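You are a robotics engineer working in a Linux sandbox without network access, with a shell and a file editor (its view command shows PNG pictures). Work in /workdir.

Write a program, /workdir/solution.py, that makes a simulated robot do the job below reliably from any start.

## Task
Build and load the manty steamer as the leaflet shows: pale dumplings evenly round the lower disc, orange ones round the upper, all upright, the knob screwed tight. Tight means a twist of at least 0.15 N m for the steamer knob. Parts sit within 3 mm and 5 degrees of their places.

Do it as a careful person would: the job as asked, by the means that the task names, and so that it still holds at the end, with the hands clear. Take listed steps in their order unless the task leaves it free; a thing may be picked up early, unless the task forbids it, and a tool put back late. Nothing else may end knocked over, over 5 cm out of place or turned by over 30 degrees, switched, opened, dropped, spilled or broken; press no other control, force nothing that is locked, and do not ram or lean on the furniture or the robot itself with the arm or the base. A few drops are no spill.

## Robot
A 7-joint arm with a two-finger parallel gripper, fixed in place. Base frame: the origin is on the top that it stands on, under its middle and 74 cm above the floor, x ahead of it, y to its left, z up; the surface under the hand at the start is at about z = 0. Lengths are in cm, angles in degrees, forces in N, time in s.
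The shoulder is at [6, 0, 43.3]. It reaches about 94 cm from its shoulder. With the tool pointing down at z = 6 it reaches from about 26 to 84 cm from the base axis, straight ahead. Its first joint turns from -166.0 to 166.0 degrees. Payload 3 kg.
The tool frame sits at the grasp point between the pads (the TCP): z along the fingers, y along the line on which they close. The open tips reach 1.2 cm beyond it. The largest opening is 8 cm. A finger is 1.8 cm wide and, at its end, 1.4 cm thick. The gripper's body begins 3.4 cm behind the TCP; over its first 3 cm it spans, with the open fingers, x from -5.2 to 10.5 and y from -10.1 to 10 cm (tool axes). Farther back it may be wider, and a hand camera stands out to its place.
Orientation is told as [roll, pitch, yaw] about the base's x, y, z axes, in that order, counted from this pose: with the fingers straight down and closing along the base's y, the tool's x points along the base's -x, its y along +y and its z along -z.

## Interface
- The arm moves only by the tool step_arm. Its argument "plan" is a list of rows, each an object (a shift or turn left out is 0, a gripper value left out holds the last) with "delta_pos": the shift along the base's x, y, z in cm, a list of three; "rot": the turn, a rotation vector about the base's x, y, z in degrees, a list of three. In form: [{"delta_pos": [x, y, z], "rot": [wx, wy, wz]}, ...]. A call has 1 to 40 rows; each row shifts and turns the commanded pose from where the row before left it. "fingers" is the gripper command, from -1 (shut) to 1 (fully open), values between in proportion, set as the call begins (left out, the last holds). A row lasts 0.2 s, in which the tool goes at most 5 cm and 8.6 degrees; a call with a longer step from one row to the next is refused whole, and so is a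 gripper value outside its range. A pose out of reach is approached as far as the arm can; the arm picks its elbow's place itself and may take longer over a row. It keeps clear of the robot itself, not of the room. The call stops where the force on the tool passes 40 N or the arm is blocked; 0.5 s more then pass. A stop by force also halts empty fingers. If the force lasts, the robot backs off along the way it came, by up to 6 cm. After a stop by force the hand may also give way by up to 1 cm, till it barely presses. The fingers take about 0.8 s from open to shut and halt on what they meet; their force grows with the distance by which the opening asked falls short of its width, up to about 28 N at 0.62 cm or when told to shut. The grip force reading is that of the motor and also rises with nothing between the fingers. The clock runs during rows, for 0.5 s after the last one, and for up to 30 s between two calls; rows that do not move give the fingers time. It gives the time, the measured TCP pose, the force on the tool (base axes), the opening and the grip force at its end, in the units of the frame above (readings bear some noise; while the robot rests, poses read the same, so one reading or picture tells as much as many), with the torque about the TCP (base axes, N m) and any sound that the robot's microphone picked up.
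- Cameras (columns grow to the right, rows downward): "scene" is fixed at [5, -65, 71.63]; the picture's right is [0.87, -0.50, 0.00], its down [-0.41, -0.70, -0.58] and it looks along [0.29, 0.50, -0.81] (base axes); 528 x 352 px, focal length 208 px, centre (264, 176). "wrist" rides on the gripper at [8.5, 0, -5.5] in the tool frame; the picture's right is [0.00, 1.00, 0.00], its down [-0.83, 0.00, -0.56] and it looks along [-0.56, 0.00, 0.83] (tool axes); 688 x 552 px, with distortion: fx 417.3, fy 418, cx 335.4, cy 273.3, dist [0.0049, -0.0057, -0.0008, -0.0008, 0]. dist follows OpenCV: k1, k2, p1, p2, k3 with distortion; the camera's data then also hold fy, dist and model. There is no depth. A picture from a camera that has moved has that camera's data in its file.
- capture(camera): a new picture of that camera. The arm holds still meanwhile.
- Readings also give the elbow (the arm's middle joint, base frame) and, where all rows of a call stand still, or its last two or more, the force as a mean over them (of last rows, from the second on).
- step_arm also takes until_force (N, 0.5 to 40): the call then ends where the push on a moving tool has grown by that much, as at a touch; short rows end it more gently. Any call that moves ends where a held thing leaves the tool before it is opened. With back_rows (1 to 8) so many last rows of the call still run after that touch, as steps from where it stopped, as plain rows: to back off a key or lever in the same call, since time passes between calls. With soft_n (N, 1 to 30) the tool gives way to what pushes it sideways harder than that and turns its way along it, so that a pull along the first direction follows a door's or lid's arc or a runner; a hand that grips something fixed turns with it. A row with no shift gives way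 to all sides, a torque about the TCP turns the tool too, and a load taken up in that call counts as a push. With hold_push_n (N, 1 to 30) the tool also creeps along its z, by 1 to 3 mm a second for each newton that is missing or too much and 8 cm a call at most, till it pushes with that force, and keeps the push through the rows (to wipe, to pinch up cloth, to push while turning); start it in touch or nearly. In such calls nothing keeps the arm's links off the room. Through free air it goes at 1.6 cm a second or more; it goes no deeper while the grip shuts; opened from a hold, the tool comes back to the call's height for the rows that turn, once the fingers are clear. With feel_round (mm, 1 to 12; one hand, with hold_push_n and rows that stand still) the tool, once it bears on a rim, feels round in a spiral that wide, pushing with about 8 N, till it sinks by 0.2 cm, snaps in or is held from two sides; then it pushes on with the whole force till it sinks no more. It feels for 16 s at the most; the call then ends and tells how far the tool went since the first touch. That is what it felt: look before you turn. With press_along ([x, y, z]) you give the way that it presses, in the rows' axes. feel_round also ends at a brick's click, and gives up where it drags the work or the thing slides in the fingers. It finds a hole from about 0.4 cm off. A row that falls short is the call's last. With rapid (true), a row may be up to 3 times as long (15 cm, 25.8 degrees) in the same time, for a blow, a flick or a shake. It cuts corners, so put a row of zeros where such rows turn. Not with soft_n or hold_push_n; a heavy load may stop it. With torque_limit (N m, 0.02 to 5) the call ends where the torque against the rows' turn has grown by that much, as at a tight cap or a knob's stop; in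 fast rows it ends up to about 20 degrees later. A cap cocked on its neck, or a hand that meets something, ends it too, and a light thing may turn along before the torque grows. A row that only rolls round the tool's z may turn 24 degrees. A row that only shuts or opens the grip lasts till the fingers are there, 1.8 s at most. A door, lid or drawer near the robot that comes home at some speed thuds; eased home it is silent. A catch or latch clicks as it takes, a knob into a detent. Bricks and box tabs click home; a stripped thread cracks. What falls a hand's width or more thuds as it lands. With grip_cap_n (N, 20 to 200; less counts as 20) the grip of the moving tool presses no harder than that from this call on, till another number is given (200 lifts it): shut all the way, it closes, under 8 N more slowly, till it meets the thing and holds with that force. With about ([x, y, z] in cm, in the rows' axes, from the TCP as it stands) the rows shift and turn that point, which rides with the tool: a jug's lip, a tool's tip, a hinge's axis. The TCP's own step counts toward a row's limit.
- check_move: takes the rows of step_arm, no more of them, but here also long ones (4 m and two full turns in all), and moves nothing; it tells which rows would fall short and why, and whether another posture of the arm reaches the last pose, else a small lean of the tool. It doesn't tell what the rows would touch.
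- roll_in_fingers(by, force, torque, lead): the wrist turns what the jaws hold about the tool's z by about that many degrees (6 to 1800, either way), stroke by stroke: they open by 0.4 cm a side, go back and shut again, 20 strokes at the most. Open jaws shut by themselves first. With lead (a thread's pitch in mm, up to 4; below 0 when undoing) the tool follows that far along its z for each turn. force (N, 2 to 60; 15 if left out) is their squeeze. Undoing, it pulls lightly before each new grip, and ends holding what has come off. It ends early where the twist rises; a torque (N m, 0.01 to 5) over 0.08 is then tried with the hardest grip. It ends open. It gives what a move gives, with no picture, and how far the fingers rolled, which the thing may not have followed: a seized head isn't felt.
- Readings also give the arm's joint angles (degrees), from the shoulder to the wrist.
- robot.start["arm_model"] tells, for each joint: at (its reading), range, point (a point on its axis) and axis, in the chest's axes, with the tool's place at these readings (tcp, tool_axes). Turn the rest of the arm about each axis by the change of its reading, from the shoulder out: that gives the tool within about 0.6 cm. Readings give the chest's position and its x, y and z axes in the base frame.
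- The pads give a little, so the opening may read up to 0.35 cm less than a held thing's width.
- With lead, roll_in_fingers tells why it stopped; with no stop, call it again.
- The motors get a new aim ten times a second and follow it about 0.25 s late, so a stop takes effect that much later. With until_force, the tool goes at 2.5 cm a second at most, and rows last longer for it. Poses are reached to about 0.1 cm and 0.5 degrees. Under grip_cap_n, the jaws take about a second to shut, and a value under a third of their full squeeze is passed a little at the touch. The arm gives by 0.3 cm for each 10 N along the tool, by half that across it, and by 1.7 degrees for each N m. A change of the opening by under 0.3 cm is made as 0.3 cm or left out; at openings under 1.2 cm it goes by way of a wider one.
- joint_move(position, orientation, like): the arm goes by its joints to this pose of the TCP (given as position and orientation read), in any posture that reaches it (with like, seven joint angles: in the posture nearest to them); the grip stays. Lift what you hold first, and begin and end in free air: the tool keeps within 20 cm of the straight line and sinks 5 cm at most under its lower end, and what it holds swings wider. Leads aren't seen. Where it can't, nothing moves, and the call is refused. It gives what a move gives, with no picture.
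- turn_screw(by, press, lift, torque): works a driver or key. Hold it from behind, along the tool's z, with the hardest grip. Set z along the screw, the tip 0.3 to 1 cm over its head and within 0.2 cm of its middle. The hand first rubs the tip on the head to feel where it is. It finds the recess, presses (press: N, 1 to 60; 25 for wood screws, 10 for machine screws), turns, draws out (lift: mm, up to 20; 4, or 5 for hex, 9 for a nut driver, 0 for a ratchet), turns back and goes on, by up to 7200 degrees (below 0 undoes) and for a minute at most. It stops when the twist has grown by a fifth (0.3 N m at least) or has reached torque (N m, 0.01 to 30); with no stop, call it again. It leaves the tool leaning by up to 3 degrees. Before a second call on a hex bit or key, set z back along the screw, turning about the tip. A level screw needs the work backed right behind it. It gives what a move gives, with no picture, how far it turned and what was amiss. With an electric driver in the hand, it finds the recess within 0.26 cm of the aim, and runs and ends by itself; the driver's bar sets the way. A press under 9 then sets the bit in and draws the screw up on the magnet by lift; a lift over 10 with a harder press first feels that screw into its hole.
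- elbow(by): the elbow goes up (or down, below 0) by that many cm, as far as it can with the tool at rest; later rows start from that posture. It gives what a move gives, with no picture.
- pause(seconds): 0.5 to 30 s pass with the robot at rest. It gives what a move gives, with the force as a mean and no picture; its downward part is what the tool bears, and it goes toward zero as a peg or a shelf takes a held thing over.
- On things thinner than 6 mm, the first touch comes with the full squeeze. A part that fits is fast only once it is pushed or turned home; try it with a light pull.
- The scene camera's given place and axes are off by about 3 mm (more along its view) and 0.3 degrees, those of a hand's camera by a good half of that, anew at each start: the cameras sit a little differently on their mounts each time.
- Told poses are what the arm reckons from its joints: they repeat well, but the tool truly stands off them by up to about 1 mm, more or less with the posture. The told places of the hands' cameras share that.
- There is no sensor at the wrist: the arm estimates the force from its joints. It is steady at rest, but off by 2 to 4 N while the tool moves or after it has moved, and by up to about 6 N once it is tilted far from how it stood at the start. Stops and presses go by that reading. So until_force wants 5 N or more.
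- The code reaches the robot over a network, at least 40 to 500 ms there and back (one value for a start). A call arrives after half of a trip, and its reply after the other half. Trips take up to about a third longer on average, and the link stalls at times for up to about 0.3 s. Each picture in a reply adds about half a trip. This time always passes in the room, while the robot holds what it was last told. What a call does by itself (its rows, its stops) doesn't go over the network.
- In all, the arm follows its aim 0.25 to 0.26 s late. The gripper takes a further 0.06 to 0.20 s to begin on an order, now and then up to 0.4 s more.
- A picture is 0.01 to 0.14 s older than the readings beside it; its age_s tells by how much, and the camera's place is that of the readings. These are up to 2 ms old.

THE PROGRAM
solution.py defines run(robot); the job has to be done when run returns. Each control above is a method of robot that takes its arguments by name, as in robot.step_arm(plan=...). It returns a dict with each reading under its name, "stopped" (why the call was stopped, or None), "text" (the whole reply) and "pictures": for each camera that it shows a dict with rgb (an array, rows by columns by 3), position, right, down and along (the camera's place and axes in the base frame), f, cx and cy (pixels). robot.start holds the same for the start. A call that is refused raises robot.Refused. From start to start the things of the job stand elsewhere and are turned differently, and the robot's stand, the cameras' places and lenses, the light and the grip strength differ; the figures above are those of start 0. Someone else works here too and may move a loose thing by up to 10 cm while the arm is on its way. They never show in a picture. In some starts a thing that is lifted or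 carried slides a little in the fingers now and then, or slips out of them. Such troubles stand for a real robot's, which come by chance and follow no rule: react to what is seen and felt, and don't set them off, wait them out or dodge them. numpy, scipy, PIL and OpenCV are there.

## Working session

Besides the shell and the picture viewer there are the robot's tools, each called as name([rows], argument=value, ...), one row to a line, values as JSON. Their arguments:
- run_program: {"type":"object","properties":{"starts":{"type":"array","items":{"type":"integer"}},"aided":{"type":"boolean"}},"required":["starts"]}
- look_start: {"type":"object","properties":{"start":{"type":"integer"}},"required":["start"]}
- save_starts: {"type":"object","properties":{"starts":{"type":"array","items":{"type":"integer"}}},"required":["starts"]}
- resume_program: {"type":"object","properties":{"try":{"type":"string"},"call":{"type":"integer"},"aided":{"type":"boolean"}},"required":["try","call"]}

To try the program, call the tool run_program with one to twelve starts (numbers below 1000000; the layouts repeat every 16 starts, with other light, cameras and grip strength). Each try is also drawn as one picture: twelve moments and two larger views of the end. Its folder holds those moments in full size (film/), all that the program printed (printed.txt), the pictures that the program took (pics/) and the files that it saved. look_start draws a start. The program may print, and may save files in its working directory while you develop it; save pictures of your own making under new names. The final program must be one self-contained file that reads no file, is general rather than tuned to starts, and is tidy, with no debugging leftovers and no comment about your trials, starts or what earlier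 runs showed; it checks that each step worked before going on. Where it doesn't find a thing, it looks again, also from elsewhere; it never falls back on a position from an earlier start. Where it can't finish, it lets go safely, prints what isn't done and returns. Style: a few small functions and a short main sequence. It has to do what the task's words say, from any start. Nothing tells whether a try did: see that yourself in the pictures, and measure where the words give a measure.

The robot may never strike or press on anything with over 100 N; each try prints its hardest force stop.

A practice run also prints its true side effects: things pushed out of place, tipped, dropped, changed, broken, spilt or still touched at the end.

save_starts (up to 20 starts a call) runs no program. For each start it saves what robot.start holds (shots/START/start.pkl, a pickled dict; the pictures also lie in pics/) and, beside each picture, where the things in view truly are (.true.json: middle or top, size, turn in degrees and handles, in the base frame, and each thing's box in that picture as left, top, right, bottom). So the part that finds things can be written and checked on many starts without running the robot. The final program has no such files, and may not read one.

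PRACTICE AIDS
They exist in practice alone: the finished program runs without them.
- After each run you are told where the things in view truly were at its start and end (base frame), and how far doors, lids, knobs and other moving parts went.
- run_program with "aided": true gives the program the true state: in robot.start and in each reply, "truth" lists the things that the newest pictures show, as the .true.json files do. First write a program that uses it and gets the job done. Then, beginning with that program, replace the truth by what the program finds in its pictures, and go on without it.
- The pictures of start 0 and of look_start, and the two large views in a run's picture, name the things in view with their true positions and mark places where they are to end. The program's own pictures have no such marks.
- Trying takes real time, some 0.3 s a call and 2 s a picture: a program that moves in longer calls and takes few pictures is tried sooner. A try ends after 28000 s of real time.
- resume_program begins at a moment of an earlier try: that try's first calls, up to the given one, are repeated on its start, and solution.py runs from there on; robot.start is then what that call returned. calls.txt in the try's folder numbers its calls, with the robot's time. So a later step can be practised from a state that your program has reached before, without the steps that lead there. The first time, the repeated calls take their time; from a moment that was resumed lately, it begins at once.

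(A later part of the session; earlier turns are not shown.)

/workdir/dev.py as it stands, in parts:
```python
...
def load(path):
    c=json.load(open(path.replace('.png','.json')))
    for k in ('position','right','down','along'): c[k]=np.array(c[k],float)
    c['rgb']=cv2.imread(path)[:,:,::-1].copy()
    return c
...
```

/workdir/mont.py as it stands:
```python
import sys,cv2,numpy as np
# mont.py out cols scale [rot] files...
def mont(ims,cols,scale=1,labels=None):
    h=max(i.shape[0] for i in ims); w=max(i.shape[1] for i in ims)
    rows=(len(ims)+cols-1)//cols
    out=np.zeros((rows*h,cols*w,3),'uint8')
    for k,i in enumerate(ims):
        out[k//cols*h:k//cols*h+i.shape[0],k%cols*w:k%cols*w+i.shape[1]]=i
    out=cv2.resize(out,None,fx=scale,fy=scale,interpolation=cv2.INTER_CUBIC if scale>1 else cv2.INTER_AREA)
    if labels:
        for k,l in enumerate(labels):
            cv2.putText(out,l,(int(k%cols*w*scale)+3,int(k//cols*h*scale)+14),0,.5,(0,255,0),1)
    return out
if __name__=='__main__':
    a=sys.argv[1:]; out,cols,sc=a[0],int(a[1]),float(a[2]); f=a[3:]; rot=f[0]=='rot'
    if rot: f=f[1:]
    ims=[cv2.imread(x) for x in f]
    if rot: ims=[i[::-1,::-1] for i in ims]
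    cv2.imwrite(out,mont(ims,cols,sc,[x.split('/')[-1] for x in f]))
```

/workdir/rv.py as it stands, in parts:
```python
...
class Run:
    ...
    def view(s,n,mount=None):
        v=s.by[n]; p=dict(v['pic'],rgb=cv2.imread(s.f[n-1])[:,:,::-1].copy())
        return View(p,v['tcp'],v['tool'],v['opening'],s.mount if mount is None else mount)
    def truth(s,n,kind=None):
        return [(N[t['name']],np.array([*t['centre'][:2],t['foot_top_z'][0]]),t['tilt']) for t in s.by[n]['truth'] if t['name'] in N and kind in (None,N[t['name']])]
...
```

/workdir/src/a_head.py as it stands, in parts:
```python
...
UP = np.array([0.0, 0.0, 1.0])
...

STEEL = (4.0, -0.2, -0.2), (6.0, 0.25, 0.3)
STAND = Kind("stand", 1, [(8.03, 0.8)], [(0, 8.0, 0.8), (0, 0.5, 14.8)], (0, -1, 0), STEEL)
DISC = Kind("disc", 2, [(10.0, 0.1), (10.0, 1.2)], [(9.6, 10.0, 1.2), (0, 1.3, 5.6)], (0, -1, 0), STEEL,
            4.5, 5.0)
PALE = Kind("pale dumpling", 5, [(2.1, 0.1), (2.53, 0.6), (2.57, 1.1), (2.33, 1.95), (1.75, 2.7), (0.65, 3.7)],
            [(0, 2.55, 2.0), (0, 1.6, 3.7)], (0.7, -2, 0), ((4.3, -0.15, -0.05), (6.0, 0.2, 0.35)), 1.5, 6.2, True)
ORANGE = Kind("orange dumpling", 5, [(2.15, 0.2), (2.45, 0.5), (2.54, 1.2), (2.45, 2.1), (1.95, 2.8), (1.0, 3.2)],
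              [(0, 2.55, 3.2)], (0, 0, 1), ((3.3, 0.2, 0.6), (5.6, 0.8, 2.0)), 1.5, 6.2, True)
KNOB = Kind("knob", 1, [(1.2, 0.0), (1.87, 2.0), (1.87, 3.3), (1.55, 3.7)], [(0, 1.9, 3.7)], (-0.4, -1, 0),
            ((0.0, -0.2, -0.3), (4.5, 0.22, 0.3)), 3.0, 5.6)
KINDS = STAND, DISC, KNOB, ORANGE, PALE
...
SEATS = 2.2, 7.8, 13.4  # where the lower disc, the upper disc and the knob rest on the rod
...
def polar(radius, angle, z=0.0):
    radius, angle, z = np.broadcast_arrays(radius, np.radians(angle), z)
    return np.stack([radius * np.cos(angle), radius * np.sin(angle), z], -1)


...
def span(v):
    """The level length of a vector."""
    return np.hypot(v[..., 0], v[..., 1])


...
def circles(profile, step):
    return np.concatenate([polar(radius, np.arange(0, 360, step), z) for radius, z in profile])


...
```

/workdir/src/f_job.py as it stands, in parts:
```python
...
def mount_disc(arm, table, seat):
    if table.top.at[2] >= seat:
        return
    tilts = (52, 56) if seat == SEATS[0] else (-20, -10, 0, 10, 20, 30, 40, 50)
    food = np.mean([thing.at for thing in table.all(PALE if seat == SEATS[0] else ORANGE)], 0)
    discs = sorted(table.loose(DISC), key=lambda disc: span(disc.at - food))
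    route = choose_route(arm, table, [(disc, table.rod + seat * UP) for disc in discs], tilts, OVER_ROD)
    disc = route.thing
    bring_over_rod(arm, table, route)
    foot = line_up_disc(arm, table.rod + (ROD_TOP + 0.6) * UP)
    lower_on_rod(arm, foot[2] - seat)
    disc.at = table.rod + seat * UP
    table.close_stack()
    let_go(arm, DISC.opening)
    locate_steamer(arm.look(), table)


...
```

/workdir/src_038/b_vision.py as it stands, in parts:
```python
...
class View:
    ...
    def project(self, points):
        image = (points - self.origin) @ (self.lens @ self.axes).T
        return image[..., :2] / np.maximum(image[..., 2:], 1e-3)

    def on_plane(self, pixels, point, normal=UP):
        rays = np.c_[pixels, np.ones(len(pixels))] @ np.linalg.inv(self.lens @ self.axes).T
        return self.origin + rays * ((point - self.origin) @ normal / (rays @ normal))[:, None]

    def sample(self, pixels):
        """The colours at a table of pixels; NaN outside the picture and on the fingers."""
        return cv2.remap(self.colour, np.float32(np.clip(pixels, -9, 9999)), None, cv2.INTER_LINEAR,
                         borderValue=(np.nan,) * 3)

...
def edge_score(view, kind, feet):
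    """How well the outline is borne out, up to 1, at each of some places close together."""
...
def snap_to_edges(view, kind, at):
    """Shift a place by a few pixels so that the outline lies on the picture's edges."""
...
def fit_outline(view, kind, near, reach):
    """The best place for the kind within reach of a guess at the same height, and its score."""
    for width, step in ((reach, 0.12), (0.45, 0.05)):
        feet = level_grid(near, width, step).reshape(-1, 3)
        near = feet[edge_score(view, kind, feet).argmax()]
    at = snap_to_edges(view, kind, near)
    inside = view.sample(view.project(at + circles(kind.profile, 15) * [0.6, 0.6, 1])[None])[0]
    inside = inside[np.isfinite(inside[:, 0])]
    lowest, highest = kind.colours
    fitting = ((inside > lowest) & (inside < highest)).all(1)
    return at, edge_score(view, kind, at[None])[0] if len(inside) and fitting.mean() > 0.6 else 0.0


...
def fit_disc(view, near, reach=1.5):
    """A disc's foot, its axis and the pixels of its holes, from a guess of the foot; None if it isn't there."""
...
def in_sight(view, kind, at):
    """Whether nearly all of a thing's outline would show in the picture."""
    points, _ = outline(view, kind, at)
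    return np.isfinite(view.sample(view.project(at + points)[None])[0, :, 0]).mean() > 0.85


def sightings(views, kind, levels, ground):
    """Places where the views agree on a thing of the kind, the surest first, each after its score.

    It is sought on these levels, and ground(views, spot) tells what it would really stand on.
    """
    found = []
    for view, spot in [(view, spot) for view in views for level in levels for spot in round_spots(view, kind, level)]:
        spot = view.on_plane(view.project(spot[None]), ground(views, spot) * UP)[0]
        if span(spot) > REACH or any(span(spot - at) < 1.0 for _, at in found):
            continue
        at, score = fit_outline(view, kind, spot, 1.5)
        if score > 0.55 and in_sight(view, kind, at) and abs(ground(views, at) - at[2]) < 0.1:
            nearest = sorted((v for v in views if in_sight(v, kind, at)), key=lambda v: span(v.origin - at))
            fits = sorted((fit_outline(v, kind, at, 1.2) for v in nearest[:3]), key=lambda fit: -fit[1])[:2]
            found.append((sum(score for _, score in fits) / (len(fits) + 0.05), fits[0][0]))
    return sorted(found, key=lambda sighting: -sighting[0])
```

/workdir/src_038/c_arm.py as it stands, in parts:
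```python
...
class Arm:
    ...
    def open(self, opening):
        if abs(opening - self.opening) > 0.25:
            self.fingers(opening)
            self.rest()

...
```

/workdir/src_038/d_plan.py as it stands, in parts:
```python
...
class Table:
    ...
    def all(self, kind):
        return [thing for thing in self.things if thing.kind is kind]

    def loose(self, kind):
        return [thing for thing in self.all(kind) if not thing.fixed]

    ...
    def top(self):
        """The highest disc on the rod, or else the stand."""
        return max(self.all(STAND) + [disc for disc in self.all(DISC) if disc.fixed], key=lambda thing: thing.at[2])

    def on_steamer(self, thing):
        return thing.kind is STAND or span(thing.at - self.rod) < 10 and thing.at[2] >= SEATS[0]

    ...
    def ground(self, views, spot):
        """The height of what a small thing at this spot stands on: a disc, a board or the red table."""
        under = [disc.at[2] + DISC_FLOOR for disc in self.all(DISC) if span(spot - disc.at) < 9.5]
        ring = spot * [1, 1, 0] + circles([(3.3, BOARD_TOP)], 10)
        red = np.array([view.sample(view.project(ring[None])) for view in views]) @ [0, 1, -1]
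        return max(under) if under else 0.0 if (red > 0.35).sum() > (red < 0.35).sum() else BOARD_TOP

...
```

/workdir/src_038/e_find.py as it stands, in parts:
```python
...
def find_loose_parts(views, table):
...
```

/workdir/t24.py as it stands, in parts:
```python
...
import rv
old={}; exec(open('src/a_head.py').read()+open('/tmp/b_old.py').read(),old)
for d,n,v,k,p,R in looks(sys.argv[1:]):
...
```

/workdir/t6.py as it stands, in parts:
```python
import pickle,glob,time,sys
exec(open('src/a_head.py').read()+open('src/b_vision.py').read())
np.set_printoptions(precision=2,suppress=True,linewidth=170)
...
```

```bash
cd /workdir && grep -v "^$" runs/042_start12/printed.txt | cut -c1-220 | tail -42; cat rv.py; cat t22.py
```

```text
[24/12] found stand [0.97]
[24/12] found disc [0.97, 0.97]
[24/12] found knob [0.92]
[24/12] found orange dumpling [0.88, 0.88, 0.88, 0.88, 0.86, 0.86, 0.85, 0.84, 0.84, 0.84]
[24/12] found pale dumpling [0.92, 0.88, 0.87, 0.84, 0.84, 0.84, 0.84, 0.84, 0.84, 0.84, 0.84, 0.84]
[39/16] calib [-0.17 -0.17  0.21 -0.19 -0.11 -0.07  0.1   0.17] 0.013
[42/16] route disc [41.08  3.44  0.  ] [ 55.08 -17.47   2.2 ] t56 h-67>-97 l22 c10 0.0
[45/17]   seen stand 0.992 [ 55.43 -17.52   0.  ] err [ 0.03 -0.02  0.  ] [  0. -39.]
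[51/18]   seen disc 1.0 [41.1   3.43  0.04] err [-0.    0.03  0.04] [  0. -50.]
[61/18]       > step_arm stopped in row 9: the held thing left the tool; the commanded pose is now the measured one ['heard: thud'] [41.88, 1.5, 22.1]
Setback: stopped in row 9: the held thing left the tool; the commanded pose is now the measured one
[62/18] SETBACK stopped in row 9: the held thing left the tool; the commanded pose is now the measured one
[90/30] found stand [(0.97, 55.3, -17.5, -0.0)]
[90/30] found disc [(0.97, 41.8, 1.6, 0.0), (0.97, 76.6, -31.8, 0.0)]
[90/30] found knob [(0.92, 50.4, -34.3, 0.0)]
[90/30] found orange dumpling [(0.89, 60.2, -44.2, 1.2), (0.89, 60.2, -44.2, 1.2), (0.88, 59.5, -52.9, 1.2), (0.86, 67.3, -49.3, 1.2), (0.86, 67.3, -49.3, 1.2), (0.84, 52.5, -47.8, 1.2), (0.84, 67.0, -57.5, 1.2)]
[90/30] found pale dumpling [(0.92, 30.3, -16.4, 1.2), (0.88, 24.8, -23.0, 1.2), (0.86, 28.0, -31.1, 1.2), (0.85, 33.2, -24.7, 1.2), (0.85, 33.2, -24.7, 1.2), (0.85, 33.2, -24.7, 1.2), (0.85, 33.2, -24.7, 1.2)]
[92/30] route disc [41.82  1.58  0.  ] [ 55.34 -17.49   2.2 ] t56 h-75>-105 l22 c10 0.0
[95/31]   seen stand 0.992 [ 55.44 -17.51  -0.  ] err [ 0.04 -0.01 -0.  ] [  0. -39.]
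[101/32]   seen disc 1.0 [41.86  1.61  0.03] err [-0.04  0.01  0.03] [  0. -50.]
[112/33] in hand [ 0.01 -0.02  0.17] [-0.    0.01  1.  ] [ 42.3  -0.4  17.6   0.  -50. ]
[115/34] in hand [-0.   -0.05  0.15] [0.   0.01 1.  ] [ 55.3 -17.5  17.6   0.  -80. ]
[117/35] in hand [-0.01  0.    0.17] [0. 0. 1.] [ 55.4 -17.5  15.3   0.  -80. ]
[119/35]    down 0.07 F [0.7, 4.4, -3.4] M [0.06, -0.26, 0.03] w 2.44 g 22.8 [-39  50   5 107  55  62  24]
[123/36]   seen stand 0.167 [ 55.04 -17.2   -0.  ] err [-0.36  0.3  -0.  ] [  0. -39.]
Setback: the stand is not where it was
[123/36] SETBACK the stand is not where it was
[130/37] EXC File "solution.py", line 179, in edge_score
    across, along = (colour_gap(view.sample(pixels - step), view.sample(pixels + step)) ** 2
    ^^^^^^^^^^^^^
  File "solution.py", line 179, in <genexpr>
    across, along = (colour_gap(view.sample(pixels - step), view.sample(pixels + step)) ** 2
                                ~~~~~~~~~~~^^^^^^^^^^^^^^^
  File "solution.py", line 155, in sample
    return cv2.remap(self.colour, np.float32(np.clip(pixels, -9, 9999)), None, cv2.INTER_LINEAR,
           ~~~~~~~~~^^^^^^^^^^^^^^^^^^^^^^^^^^^^^^^^^^^^^^^^^^^^^^^^^^^^^^^^^^^^^^^^^^^^^^^^^^^^
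                     borderValue=(np.nan,) * 3)
                     ^^^^^^^^^^^^^^^^^^^^^^^^^^
cv2.error: OpenCV(4.12.0) /io/opencv/modules/imgproc/src/imgwarp.cpp:1713: error: (-215:Assertion failed) dst.cols < SHRT_MAX && dst.rows < SHRT_MAX && src.cols < SHRT_MAX && src.rows < SHRT_MAX in function 'remap'
# load the views of a dev run
import pickle,glob,sys,time
exec(''.join(open(f).read() for f in sorted(glob.glob('src/[abcd]_*.py'))))
from mont import mont
np.set_printoptions(precision=2,suppress=True,linewidth=170)
N={'steamer stand':STAND,'steamer disc':DISC,'meat dumpling':PALE,'pumpkin dumpling':ORANGE,'steamer knob':KNOB}
class Run:
    def __init__(s,d):
        s.d=d; s.V=pickle.load(open(d+'/views.pkl','rb')); s.f=sorted(glob.glob(d+'/pics/*wrist.png'),key=lambda x:int(x.split('/')[-1].split('_')[0]))
        s.f=s.f[len(s.f)-s.V[-1]['n']:]; s.by={v['n']:v for v in s.V}; s.mount=s.V[-1]['mount']
    def view(s,n,mount=None):
        v=s.by[n]; p=dict(v['pic'],rgb=cv2.imread(s.f[n-1])[:,:,::-1].copy())
        return View(p,v['tcp'],v['tool'],v['opening'],s.mount if mount is None else mount)
    def truth(s,n,kind=None):
        return [(N[t['name']],np.array([*t['centre'][:2],t['foot_top_z'][0]]),t['tilt']) for t in s.by[n]['truth'] if t['name'] in N and kind in (None,N[t['name']])]
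def crop(v,k,a,txt,s=1.5,size=300):
    im=cv2.undistort(v.picture['rgb'],v.lens,np.array(v.picture['dist']))[:,:,::-1].copy(); p,_=outline(v,k,a); uv=v.project(a+p); c=uv.mean(0); r=max(np.ptp(uv,axis=0))*.5*s; h=size/2
    A=np.array([[h/r,0,h-c[0]*h/r],[0,h/r,h-c[1]*h/r]]); o=cv2.warpAffine(im,A,(size,size),flags=cv2.INTER_CUBIC)
    for u in uv@A[:,:2].T+A[:,2]: cv2.circle(o,tuple(np.int32(u.round())),1,(0,255,0),-1)
    cv2.putText(o,txt,(2,12),0,.45,(255,255,0),1); return o
from rv import *
ims=[]
for a in sys.argv[1:]:
    d,ns=a.split(':'); R=Run('runs/'+d)
    for n in map(int,ns.split(',')):
        v=R.view(n); im=cv2.undistort(v.picture['rgb'],v.lens,np.array(v.picture['dist']))[:,:,::-1].copy()
        im[np.isnan(v.colour[...,0])]//=2
        for k,p,_ in R.truth(n):
            if np.linalg.norm(p-R.by[n]['tcp'])<13 and (p-v.origin)@v.axes[2]>3:
                for u in v.project(p+outline(v,k,p)[0]): cv2.circle(im,tuple(np.int32(u.round())),2,(0,255,0),-1)
        cv2.putText(im,f'{d} {n}',(5,25),0,.9,(255,255,0),2); ims.append(im)
cv2.imwrite('v/c.png',mont(ims,min(3,len(ims)) if len(ims)!=4 else 2,.7))
for n in R.by:
    pass
```

```bash
cd /workdir && python t22.py 042_start11:67 042_start18:51,83,99 042_start23:65,167 && cat > t41.py <<'EOF'
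from rv import *
def inside(v,k,at):
    c=v.sample(v.project(at+circles(k.profile,15)*[.6,.6,1])[None])[0]; return c[np.isfinite(c[:,0])]
for d,n,k in [('042_start11',67,KNOB),('042_start18',51,ORANGE),('042_start18',83,KNOB),('042_start18',99,KNOB),('042_start23',65,KNOB),('042_start23',167,KNOB),('042_start19',63,KNOB)]:
    R=Run('runs/'+d); v=R.view(n); at=min((p for _,p,_ in R.truth(n,k)),key=lambda p:np.linalg.norm(p-R.by[n]['tcp']))
    print(d,n,k.name,np.percentile(inside(v,k,at),[20,50,80],axis=0).T.round(2).tolist(), 'pic', np.nanpercentile(v.colour.reshape(-1,3),[50,98],axis=0).round(2).tolist())
EOF
python t41.py
```

```text
042_start11 67 knob [[2.99, 3.18, 4.71], [0.04, 0.12, 0.24], [0.02, 0.07, 0.15]] pic [[4.48, 0.5, 0.09], [5.39, 0.62, 0.47]]
042_start18 51 orange dumpling [[4.63, 5.25, 5.52], [0.05, 0.27, 0.51], [0.72, 0.84, 0.98]] pic [[4.76, 0.46, 0.15], [5.57, 0.75, 1.02]]
042_start18 83 knob [[3.42, 3.59, 5.12], [0.04, 0.1, 0.23], [0.03, 0.05, 0.13]] pic [[4.69, 0.43, 0.11], [5.57, 0.73, 0.45]]
042_start18 99 knob [[3.72, 4.37, 4.53], [0.04, 0.04, 0.11], [0.02, 0.03, 0.08]] pic [[4.71, 0.46, 0.11], [5.57, 0.76, 0.39]]
042_start23 65 knob [[3.06, 3.29, 4.93], [-0.05, -0.01, 0.08], [-0.08, -0.07, -0.04]] pic [[4.4, 0.42, -0.0], [5.45, 0.59, 0.77]]
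042_start23 167 knob [[3.07, 3.26, 5.0], [-0.06, -0.0, 0.08], [-0.08, -0.07, -0.03]] pic [[4.38, 0.42, -0.0], [5.42, 0.61, 0.62]]
042_start19 63 knob [[3.38, 3.63, 3.77], [0.01, 0.04, 0.14], [-0.02, 0.01, 0.05]] pic [[4.19, 0.58, 0.09], [5.42, 0.71, 0.41]]
```

View /workdir/v/c.png

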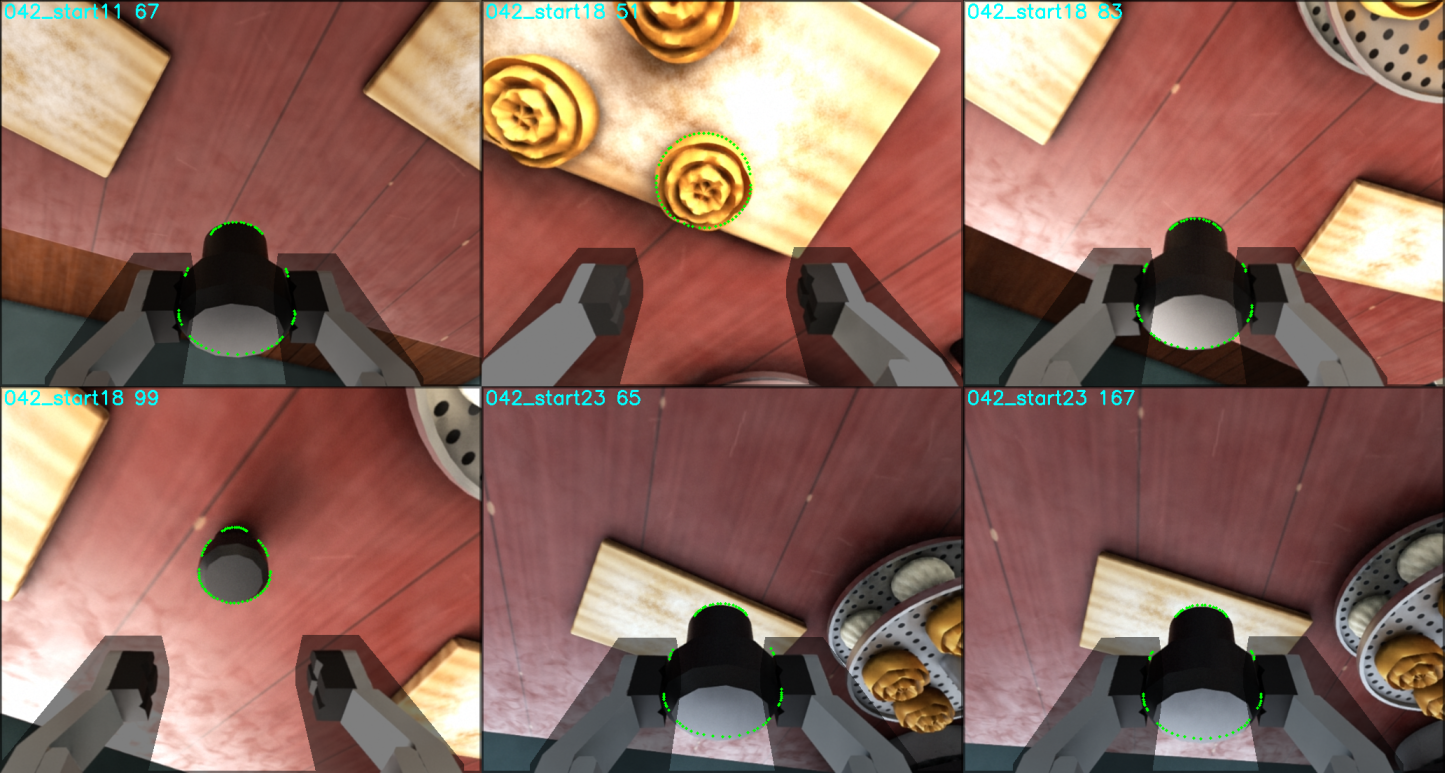

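```bash
cd /workdir && cat > t42.py <<'EOF'
from rv import *
import sys
def inside(v,k,at):
    c=v.sample(v.project(at+circles(k.profile,15)*[.6,.6,1])[None])[0]; return c[np.isfinite(c[:,0])]
out=[]
for d in sys.argv[1:]:
    R=Run(d)
    for n in list(R.by)[:100]:
        w=R.by[n]; v=None
        for k,p,tilt in R.truth(n):
            if k is DISC or tilt>5: continue
            if k is PALE and 2<p[2]<3 and any(kk is DISC and 7<pp[2]<8 for kk,pp,_ in R.truth(n)): continue
            if v is None: v=R.view(n)
            dist=np.linalg.norm(p-v.origin)
            if (p-v.origin)@v.axes[2]<3: continue
            if not (in_sight(v,k,p) or dist<16): continue
            s=edge_score(v,k,snap_to_edges(v,k,p)[None])[0]
            c=inside(v,k,p)
            if len(c): out.append((d,n,k.name,dist,s,c,p))
pickle.dump(out,open(f'/tmp/col_{abs(hash(tuple(sys.argv)))}.pkl','wb'))
EOF
rm -f /tmp/col_*.pkl; time (ls -d runs/036_* runs/038_* runs/042_* | xargs -P 2 -n 13 python t42.py)
cat > t43.py <<'EOF'
import pickle,glob,numpy as np
np.set_printoptions(precision=2,suppress=True,linewidth=170)
D=sum((pickle.load(open(f,'rb')) for f in glob.glob('/tmp/col_*.pkl')),[])
for name in ('stand','knob','orange dumpling','pale dumpling'):
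    for lo,hi in ((0,16),(16,30),(30,200)):
        E=[e for e in D if e[2]==name and lo<=e[3]<hi and e[4]>.5]
        if not E: continue
        print(name,lo,hi,len(E))
        for q in (25,50,75):
            P=np.array([np.percentile(e[5],q,axis=0) for e in E]); print('   q',q,np.percentile(P,[0,1,50,99,100],axis=0).T.round(2).tolist())
EOF
python t43.py
```

```text
stand 30 200 98
   q 25 [[4.45, 4.57, 4.91, 5.21, 5.25], [-0.05, -0.05, 0.01, 0.06, 0.06], [-0.05, -0.04, 0.03, 0.1, 0.1]]
   q 50 [[4.51, 4.65, 5.03, 5.39, 5.45], [-0.04, -0.04, 0.03, 0.08, 0.09], [-0.04, -0.04, 0.05, 0.12, 0.13]]
   q 75 [[4.85, 4.87, 5.21, 5.55, 5.56], [-0.04, -0.03, 0.05, 0.13, 0.13], [-0.03, -0.03, 0.07, 0.14, 0.14]]
knob 0 16 55
   q 25 [[2.94, 2.98, 3.32, 3.73, 3.75], [-0.05, -0.05, 0.03, 0.1, 0.1], [-0.08, -0.08, 0.06, 0.14, 0.15]]
   q 50 [[3.11, 3.14, 3.52, 3.89, 3.91], [-0.03, -0.03, 0.06, 0.12, 0.12], [-0.07, -0.07, 0.09, 0.16, 0.17]]
   q 75 [[3.37, 3.4, 3.86, 5.05, 5.12], [0.02, 0.02, 0.13, 0.23, 0.23], [-0.05, -0.05, 0.13, 0.21, 0.21]]
knob 16 30 76
   q 25 [[2.77, 2.78, 3.57, 4.26, 4.31], [-0.06, -0.06, 0.01, 0.09, 0.09], [-0.08, -0.08, 0.04, 0.11, 0.11]]
   q 50 [[3.33, 3.34, 3.64, 4.7, 4.77], [-0.05, -0.05, 0.03, 0.11, 0.11], [-0.08, -0.08, 0.05, 0.13, 0.13]]
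   q 75 [[3.39, 3.39, 3.73, 4.79, 4.85], [-0.04, -0.04, 0.05, 0.24, 0.27], [-0.06, -0.06, 0.07, 0.15, 0.15]]
knob 30 200 633
   q 25 [[2.41, 2.49, 3.45, 4.18, 4.37], [-0.06, -0.05, 0.02, 0.09, 0.1], [-0.08, -0.08, 0.03, 0.09, 0.1]]
   q 50 [[3.11, 3.35, 4.06, 4.76, 4.88], [-0.05, -0.05, 0.03, 0.1, 0.13], [-0.08, -0.07, 0.03, 0.1, 0.11]]
   q 75 [[3.24, 3.4, 4.13, 4.88, 5.39], [-0.05, -0.04, 0.07, 0.26, 0.32], [-0.07, -0.06, 0.05, 0.12, 0.13]]
orange dumpling 0 16 231
   q 25 [[3.48, 3.61, 4.15, 4.71, 4.89], [0.12, 0.16, 0.37, 0.5, 0.51], [0.68, 0.71, 0.82, 0.94, 0.95]]
   q 50 [[3.96, 4.0, 4.57, 5.1, 5.16], [0.25, 0.28, 0.45, 0.56, 0.59], [0.78, 0.82, 0.92, 1.03, 1.04]]
   q 75 [[4.28, 4.31, 4.9, 5.37, 5.42], [0.37, 0.42, 0.54, 0.67, 0.68], [0.85, 0.89, 1.0, 1.12, 1.13]]
orange dumpling 16 30 1228
   q 25 [[3.32, 3.59, 4.23, 4.73, 4.87], [-0.05, 0.01, 0.36, 0.45, 0.47], [-0.01, 0.05, 0.82, 0.92, 0.94]]
   q 50 [[3.34, 3.6, 4.58, 5.07, 5.25], [-0.04, 0.02, 0.44, 0.53, 0.54], [0.0, 0.06, 0.93, 1.03, 1.06]]
   q 75 [[3.35, 3.62, 4.9, 5.31, 5.49], [-0.03, 0.04, 0.51, 0.6, 0.64], [0.01, 0.07, 1.03, 1.14, 1.18]]
orange dumpling 30 200 1048
   q 25 [[3.88, 3.98, 4.44, 4.9, 5.09], [0.06, 0.15, 0.35, 0.46, 0.48], [0.64, 0.68, 0.79, 0.91, 0.95]]
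   q 50 [[4.19, 4.24, 4.67, 5.15, 5.28], [0.21, 0.26, 0.41, 0.53, 0.54], [0.72, 0.77, 0.9, 1.02, 1.07]]
   q 75 [[4.36, 4.51, 4.89, 5.4, 5.5], [0.29, 0.34, 0.47, 0.58, 0.6], [0.81, 0.86, 1.01, 1.16, 1.22]]
pale dumpling 0 16 57
   q 25 [[4.75, 4.75, 5.13, 5.55, 5.57], [-0.01, -0.01, 0.05, 0.09, 0.1], [0.0, 0.01, 0.14, 0.22, 0.22]]
   q 50 [[4.88, 4.88, 5.26, 5.57, 5.57], [-0.0, -0.0, 0.07, 0.11, 0.11], [0.02, 0.03, 0.19, 0.27, 0.27]]
   q 75 [[4.93, 4.94, 5.41, 5.57, 5.57], [-0.0, 0.0, 0.09, 0.14, 0.14], [0.05, 0.07, 0.23, 0.3, 0.3]]
pale dumpling 16 30 717
   q 25 [[4.62, 4.9, 5.24, 5.53, 5.57], [-0.05, -0.03, 0.02, 0.08, 0.1], [0.0, 0.0, 0.1, 0.2, 0.24]]
   q 50 [[4.97, 5.08, 5.38, 5.57, 5.57], [-0.03, -0.02, 0.04, 0.11, 0.13], [0.0, 0.03, 0.14, 0.28, 0.3]]
   q 75 [[5.15, 5.25, 5.45, 5.57, 5.57], [-0.01, -0.01, 0.06, 0.14, 0.16], [0.03, 0.07, 0.19, 0.31, 0.34]]
pale dumpling 30 200 992
   q 25 [[4.62, 4.87, 5.29, 5.57, 5.57], [-0.05, -0.04, 0.02, 0.08, 0.09], [-0.01, 0.0, 0.09, 0.19, 0.24]]
   q 50 [[4.94, 5.07, 5.42, 5.57, 5.57], [-0.04, -0.02, 0.04, 0.1, 0.12], [0.0, 0.0, 0.12, 0.25, 0.32]]
   q 75 [[5.15, 5.25, 5.5, 5.57, 5.57], [-0.03, -0.01, 0.06, 0.14, 0.15], [0.0, 0.04, 0.17, 0.3, 0.35]]
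real	0m54.403s
user	1m28.274s
sys	0m8.649s
```

```bash
cd /workdir && cat t31.py; echo ----; cat t33.py
```

```text
from rv import *
def surveys(R):
    ns=[v['n'] for v in R.V if abs(v['tcp'][2]-44)<1]
    out=[];cur=[]
    for n in ns:
        if cur and (n!=cur[-1]+1 or len(cur)==12): out.append(cur);cur=[]
        cur.append(n)
    return [c for c in out+[cur] if len(c)==12]
if __name__=='__main__':
  for d in sorted(glob.glob('runs/036_*')+glob.glob('runs/027_*')):
    R=Run(d); res=[]
    for S in surveys(R)[:3]:
        V=[R.view(n,np.zeros(6) if S[0]==1 else None) for n in S]
        T=[]
        for n in S:
            for k,p,t in R.truth(n):
                if k in (KNOB,PALE,ORANGE) and p[2]<1.5 and not any(span(p-q)<1 for _,q in T): T.append((k,p))
        for k,p in T:
            fr=[]
            for v in V:
                if not in_sight(v,k,p): continue
                red=v.sample(v.project(p*[1,1,0]+[0,0,1.2]+circles([(3.3,0.0)],10))[None])[0]@[0,1,-1]
                fr.append((red>.35).sum()/max(1,np.isfinite(red).sum()))
            fr=np.array(fr); bare=p[2]<.6
            if (bare and fr.min()<.6) or (not bare and fr.max()>.4): print(d[5:],S[0],k.name[:4],p,fr)
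----
from t31 import *
log=lambda *a:None; DEV=dict(surveys=0)
exec(open('src/e_find.py').read())
import multiprocessing as mp
def one(a):
    d,i=a; R=Run(d); SS=surveys(R)
    if i>=len(SS): return
    S=SS[i]; V=[R.view(n,np.zeros(6) if S[0]==1 else None) for n in S]
    T=[]
    for n in S:
        for k,p,t in R.truth(n):
            if not any(k is kk and np.linalg.norm(p-q)<1 for kk,q in T): T.append((k,p))
    tb=Table(); ds=[p for k,p in T if k is DISC and p[2]>1]
    if ds:
        z=max(p[2] for p in ds); tb.things=[Thing(STAND,ds[0]*[1,1,0],True)]+[Thing(DISC,ds[0]*[1,1,0]+s*UP,True) for s in SEATS[:2] if s<z+.5]
        if z>5: tb.things+=[Thing(PALE,ds[0]*[1,1,0]+polar(6.2,72*j,2.55),True) for j in range(5)]
    miss=find_loose_parts(V,tb)
    err=[(t.kind.name[:4],min((t.at-p for k,p in T if k is t.kind),key=np.linalg.norm)) for t in tb.things if not t.fixed]
    return d[5:],S[0],miss,round(max([span(e) for _,e in err]+[0]),2),[(k,e) for k,e in err if np.linalg.norm(e)>.7]
if __name__=='__main__':
  jobs=[(d,i) for p in sys.argv[1:] for d in sorted(glob.glob(f'runs/{p}_*')) for i in range(3)]
  with mp.Pool(4) as P:
    for r in P.imap(one,jobs):
        if r: print(*r)
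```

```bash
cd /workdir && python - <<'EOF'
p='src/b_vision.py'; s=open(p).read()
s=s.replace('''    at = snap_to_edges(view, kind, near)
    inside = view.sample(view.project(at + circles(kind.profile, 15) * [0.6, 0.6, 1])[None])[0]
    inside = inside[np.isfinite(inside[:, 0])]
    lowest, highest = kind.colours
    fitting = ((inside > lowest) & (inside < highest)).all(1)
    return at, edge_score(view, kind, at[None])[0] if len(inside) and fitting.mean() > 0.6 else 0.0
''','''    at = snap_to_edges(view, kind, near)
    return at, edge_score(view, kind, at[None])[0]
''')
s=s.replace('''def sightings(views, kind, levels, ground):''','''def has_colours(view, kind, at):
    inside = view.sample(view.project(at + circles(kind.profile, 15) * [0.6, 0.6, 1])[None])[0]
    lowest, highest = kind.colours
    return ((inside > lowest) & (inside < highest)).all(1).mean() > 0.55


def sightings(views, kind, levels, ground):''')
s=s.replace('''        spot = view.on_plane(view.project(spot[None]), ground(views, spot) * UP)[0]
''','''        level = ground(views, spot)
        spot = np.r_[view.on_plane(view.project(spot[None]), level * UP)[0, :2], level]
''')
s=s.replace("if score > 0.55 and in_sight(view, kind, at) and abs(ground(views, at) - at[2]) < 0.1:","if score > 0.55 and in_sight(view, kind, at) and has_colours(view, kind, at) and ground(views, at) == level:")
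open(p,'w').write(s)
p='src/a_head.py'; s=open(p).read()
s=s.replace("STEEL = (4.0, -0.2, -0.2), (6.0, 0.25, 0.3)","STEEL = (3.9, -0.2, -0.2), (6.0, 0.28, 0.3)")
s=s.replace("((4.3, -0.15, -0.05), (6.0, 0.2, 0.35))","((4.3, -0.2, -0.15), (6.0, 0.25, 0.45))")
s=s.replace("((3.3, 0.2, 0.6), (5.6, 0.8, 2.0))","((3.0, -0.05, 0.55), (6.0, 0.9, 2.0))")
s=s.replace("((0.0, -0.2, -0.3), (4.5, 0.22, 0.3))","((0.0, -0.2, -0.3), (4.9, 0.25, 0.3))")
open(p,'w').write(s)
p='src/d_plan.py'; s=open(p).read()
s=s.replace("and thing.at[2] >= SEATS[0]","and thing.at[2] > SEATS[0] - 0.1")
open(p,'w').write(s)
p='src/f_job.py'; s=open(p).read()
s=s.replace("if table.top.at[2] >= seat:","if table.top.at[2] > seat - 0.1:")
open(p,'w').write(s)
p='t33.py'; s=open(p).read()
s=s.replace("    miss=find_loose_parts(V,tb)\n","""    global sightings
    S0=globals().setdefault('_S0',sightings); rec=[]
    def sightings(v,k,*a):
        f=S0(v,k,*a); rec.append((k,f)); return f
    miss=find_loose_parts(V,tb)
    false=sorted([(round(float(s),2),k.name[:4],a.round(0).tolist()) for k,f in rec for s,a in f if not any(np.linalg.norm(a-p)<(1.5 if kk is k else 0) for kk,p in T) and s>.55],reverse=True)[:2]
    low=[round(float(min(max([s for s,a in f if np.linalg.norm(a-t.at)<1]+[0]) for t in tb.loose(k))),2) for k,f in rec if tb.loose(k)]
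""").replace("[(k,e) for k,e in err if np.linalg.norm(e)>.7]","[(k,e) for k,e in err if np.linalg.norm(e)>.7],low,false").replace("range(3)]","range(2)]").replace("Pool(4)","Pool(2)")
open(p,'w').write(s)
EOF
sh mk.sh; time python t33.py 036 038 042
```

```text
036_start0 1 [] 0.48 [] [0.97, 0.96, 0.91, 0.83, 0.83] []
036_start0 40 [] 0.26 [] [0.96, 0.9, 0.86, 0.68] [(0.78, 'disc', [53.0, -19.0, 0.0])]
036_start1 1 [] 0.3 [] [0.97, 0.96, 0.92, 0.79, 0.8] []
036_start1 31 [] 0.22 [] [0.96, 0.92, 0.78, 0.71] [(0.84, 'disc', [55.0, -17.0, 0.0])]
036_start3 1 [] 0.49 [] [0.97, 0.96, 0.93, 0.84, 0.81] []
036_start4 1 [] 0.32 [] [0.97, 0.97, 0.92, 0.82, 0.82] []
036_start4 25 [] 0.15 [] [0.97, 0.92, 0.83, 0.8] [(0.8, 'disc', [49.0, 22.0, 0.0])]
036_start5 1 [] 0.53 [] [0.97, 0.96, 0.93, 0.81, 0.84] []
036_start5 33 [] 0.32 [] [0.96, 0.92, 0.82, 0.86] [(0.82, 'disc', [56.0, -17.0, 0.0]), (0.81, 'disc', [57.0, -17.0, 0.0])]
036_start6 1 [] 0.34 [] [0.96, 0.96, 0.92, 0.83, 0.82] []
036_start6 31 [] 0.31 [] [0.96, 0.92, 0.82, 0.8] [(0.78, 'disc', [57.0, -19.0, 0.0]), (0.76, 'disc', [57.0, -19.0, 0.0])]
036_start8 1 [] 0.3 [] [0.97, 0.94, 0.92, 0.88, 0.8] []
036_start8 54 [] 0.38 [] [0.93, 0.89] []
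036_start9 1 [] 0.45 [] [0.97, 0.96, 0.91, 0.84, 0.78] []
036_start9 28 [] 0.22 [] [0.96, 0.9, 0.86, 0.77] [(0.83, 'disc', [54.0, 26.0, 0.0])]
038_start17 1 [] 0.25 [] [0.97, 0.96, 0.92, 0.83, 0.8] [(0.56, 'pale', [64.0, -36.0, 1.0])]
038_start17 63 [] 0.29 [] [0.92, 0.87] []
038_start26 1 [] 0.21 [] [0.97, 0.97, 0.91, 0.85, 0.71] []
038_start26 48 [] 0.19 [] [0.93, 0.86] []
038_start27 1 [] 0.5 [] [0.97, 0.96, 0.92, 0.84, 0.83] []
038_start28 1 [] 0.52 [] [0.97, 0.97, 0.92, 0.86, 0.8] []
038_start28 25 [] 0.45 [] [0.96, 0.91, 0.86, 0.81] [(0.77, 'disc', [57.0, -17.0, 0.0])]
038_start30 1 [] 0.4 [] [0.97, 0.96, 0.93, 0.85, 0.78] []
038_start30 32 [] 0.23 [] [0.97, 0.92, 0.84, 0.77] [(0.81, 'disc', [52.0, 25.0, 0.0])]
038_start31 1 [] 0.8 [('oran', array([-0.67, -0.44,  0.  ])), ('oran', array([-0.57, -0.53,  0.  ]))] [0.97, 0.96, 0.91, 0.89, 0.81] []
042_start11 1 [] 0.3 [] [0.97, 0.96, 0.91, 0.89, 0.81] []
042_start11 69 [] 0.16 [] [0.91, 0.9] []
042_start12 1 [] 0.32 [] [0.97, 0.97, 0.92, 0.84, 0.84] []
042_start12 19 [] 0.19 [] [0.97, 0.97, 0.92, 0.84, 0.83] []
042_start15 1 [] 0.36 [] [0.97, 0.97, 0.92, 0.83, 0.79] []
042_start15 32 [] 0.09 [] [0.96, 0.93, 0.83, 0.71] [(0.82, 'disc', [51.0, 25.0, 0.0])]
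042_start16 1 [] 0.21 [] [0.97, 0.96, 0.91, 0.89, 0.77] []
042_start16 60 [] 0.1 [] [0.9, 0.9] []
042_start18 1 [] 0.85 [('oran', array([-0.75, -0.38,  0.  ])), ('oran', array([-0.8, -0.3,  0. ])), ('oran', array([-0.62, -0.35,  0.  ]))] [0.97, 0.96, 0.92, 0.85, 0.78] []
042_start18 53 [] 0.12 [] [0.91, 0.85] []
042_start19 1 [] 0.22 [] [0.97, 0.94, 0.93, 0.85, 0.81] []
042_start20 1 [] 0.35 [] [0.97, 0.96, 0.94, 0.81, 0.78] []
042_start21 1 [] 1.08 [('disc', array([0.78, 0.74, 0.  ])), ('oran', array([0.75, 0.43, 0.  ])), ('oran', array([0.68, 0.52, 0.  ])), ('oran', array([0.95, 0.41, 0.  ])), ('pale', array([0.24, 0.73, 0.  ])), ('pale', array([0.76, 0.49, 0.  ])), ('pale', array([0.71, 0.35, 0.  ])), ('pale', array([0.52, 0.51, 0.  ])), ('pale', array([0.6 , 0.47, 0.  ]))] [0.97, 0.96, 0.92, 0.82, 0.81] []
042_start22 1 [] 0.55 [] [0.96, 0.96, 0.93, 0.83, 0.83] []
042_start23 1 [] 0.42 [] [0.97, 0.97, 0.94, 0.91, 0.77] []
042_start23 67 [] 0.2 [] [0.93, 0.89] []
042_start24 1 [] 0.47 [] [0.97, 0.93, 0.92, 0.89, 0.8] []
042_start24 50 [] 0.16 [] [0.92, 0.89] []
042_start27 1 [] 0.5 [] [0.97, 0.96, 0.91, 0.81, 0.82] []
042_start27 65 [] 0.15 [] [0.93, 0.88] []
real	3m50.801s
user	7m18.078s
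sys	0m15.745s
```

```bash
cd /workdir && cat > t44.py <<'EOF'
from rv import *
import multiprocessing as mp
def one(d):
    R=Run(d); rng=np.random.default_rng(0); out=[]
    for n,w in list(R.by.items())[16:90]:
        if not 4<w['tcp'][2]<16 or not 5.3<w['opening']<6.6: continue
        aim=w['tcp']+7*w['tool'][:,2]; T=R.truth(n)
        c=[(k,p) for k,p,t in T if k in(KNOB,PALE,ORANGE) and span(p-aim)<1.5 and abs(aim[2]-p[2]-2)<2]
        if not c: continue
        k,p=c[0]; v=R.view(n)
        at,s=fit_outline(v,k,p,1.5); out.append((k.name,'true',s,span(at-p),d,n))
        for _ in range(4):
            q=p+polar(rng.uniform(2.5,8),rng.uniform(0,360))
            if any(span(q-pp)<2.5 for kk,pp,t in T) or not in_sight(v,k,q): continue
            at,s=fit_outline(v,k,q,1.5); out.append((k.name,'false',s,span(at-q),d,n))
    return out
if __name__=='__main__':
    with mp.Pool(2) as P: O=sum(P.map(one,sorted(glob.glob('runs/038_*')+glob.glob('runs/042_*'))),[])
    for name in sorted({o[0] for o in O}):
        for t in('true','false'):
            E=[o for o in O if o[0]==name and o[1]==t]; s=np.array([e[2] for e in E]); c=np.array([e[3] for e in E])
            print(name,t,len(E),np.percentile(s,[0,2,10,50,90,98,100]),'accepted',((s>np.where(c<.3,.3,.45))&(c<1)).mean().round(3))
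EOF
time python t44.py
```

```text
knob true 18 [0.87 0.88 0.89 0.91 0.93 0.95 0.95] accepted 1.0
knob false 61 [0.04 0.07 0.09 0.16 0.28 0.82 0.94] accepted 0.0
orange dumpling true 77 [0.71 0.76 0.81 0.86 0.9  0.91 0.91] accepted 1.0
orange dumpling false 255 [-0.03  0.06  0.11  0.2   0.4   0.52  0.86] accepted 0.0
pale dumpling true 92 [0.47 0.49 0.57 0.82 0.89 0.91 0.94] accepted 1.0
pale dumpling false 309 [-0.02  0.05  0.11  0.2   0.32  0.79  0.86] accepted 0.006
real	0m9.706s
user	0m15.900s
sys	0m0.812s
```

```bash
cd /workdir && cat > t45.py <<'EOF'
from rv import *
for d in sorted(glob.glob('runs/036_*')+glob.glob('runs/038_*')+glob.glob('runs/042_*')):
    R=Run(d); a=[];b=[]
    for n,w in R.by.items():
        if w['tcp'][2]<15: continue
        if 2<w['opening']<2.8:
            f=fit_disc(R.view(n),w['tcp']-4.5*UP); a.append(0 if f is None else len(f[2]))
        if 3.3<w['opening']<4 and w['tcp'][2]>18:
            e=w['tcp']-3*UP; at,s=fit_outline(R.view(n),KNOB,e,1.0); b.append(f'{s:.2f}/{span(at-e):.2f}')
    print(d[5:],a,*b[:7])
EOF
python t45.py
```

```text
036_start0 [77, 81, 82, 82] 0.77/0.02
036_start1 [76, 75, 83] 0.33/0.30
036_start3 [80, 81, 80, 90] 0.72/0.15
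036_start4 [79, 79, 83] 0.77/0.06
036_start5 [76, 75, 76, 76, 81] 0.30/0.52 0.60/0.04
036_start6 [76, 76, 80, 80] 0.72/0.12
036_start8 [75, 75, 79] 0.73/0.02
036_start9 [79, 79, 85, 85] 0.74/0.01
038_start17 [74, 76, 84] 0.71/0.07
038_start26 [78, 79, 82, 82, 82] 0.51/0.00
038_start27 [77, 77]
038_start28 [80, 80, 84, 84] 0.77/0.03
038_start30 [78, 76, 75, 83] 0.74/0.07
038_start31 [78, 79, 81, 82] 0.73/0.06
042_start11 [78, 79, 78, 78, 83, 83, 83] 0.61/0.04 0.78/0.08 0.65/0.06 0.58/0.33 0.73/0.06 0.50/0.06 0.58/0.05
042_start12 [79, 79, 79]
042_start15 [78, 78, 77, 81, 81, 81, 81] 0.72/0.03 0.74/0.08
042_start16 [75, 77, 75, 82, 82, 82] 0.76/0.11 0.78/0.14
042_start18 [81, 81, 81, 82, 81, 81] 0.76/0.04
042_start19 [78, 78, 78, 82, 82, 82] 0.73/0.03 0.72/0.08
042_start20 [78, 79, 79, 80, 82, 82, 82] 0.66/0.05 0.64/0.14
042_start21 [77, 77, 77, 79, 78, 78] 0.71/0.04 0.70/0.05
042_start22 [77, 76, 77, 80, 80, 80, 80] 0.78/0.02 0.69/0.08
042_start23 [77, 75, 75, 75, 80, 80, 80] 0.75/0.02 0.73/0.02 0.75/0.02 0.75/0.01 0.77/0.04 0.55/0.13 0.60/0.11
042_start24 [78, 79, 78, 79, 80, 81, 81, 80] 0.47/0.74 0.78/0.01 0.77/0.01 0.71/0.07
042_start27 [79, 77, 79, 83, 83, 81] 0.50/0.05 0.49/0.01 0.68/0.08 0.76/0.07 0.74/0.08 0.74/0.09
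```

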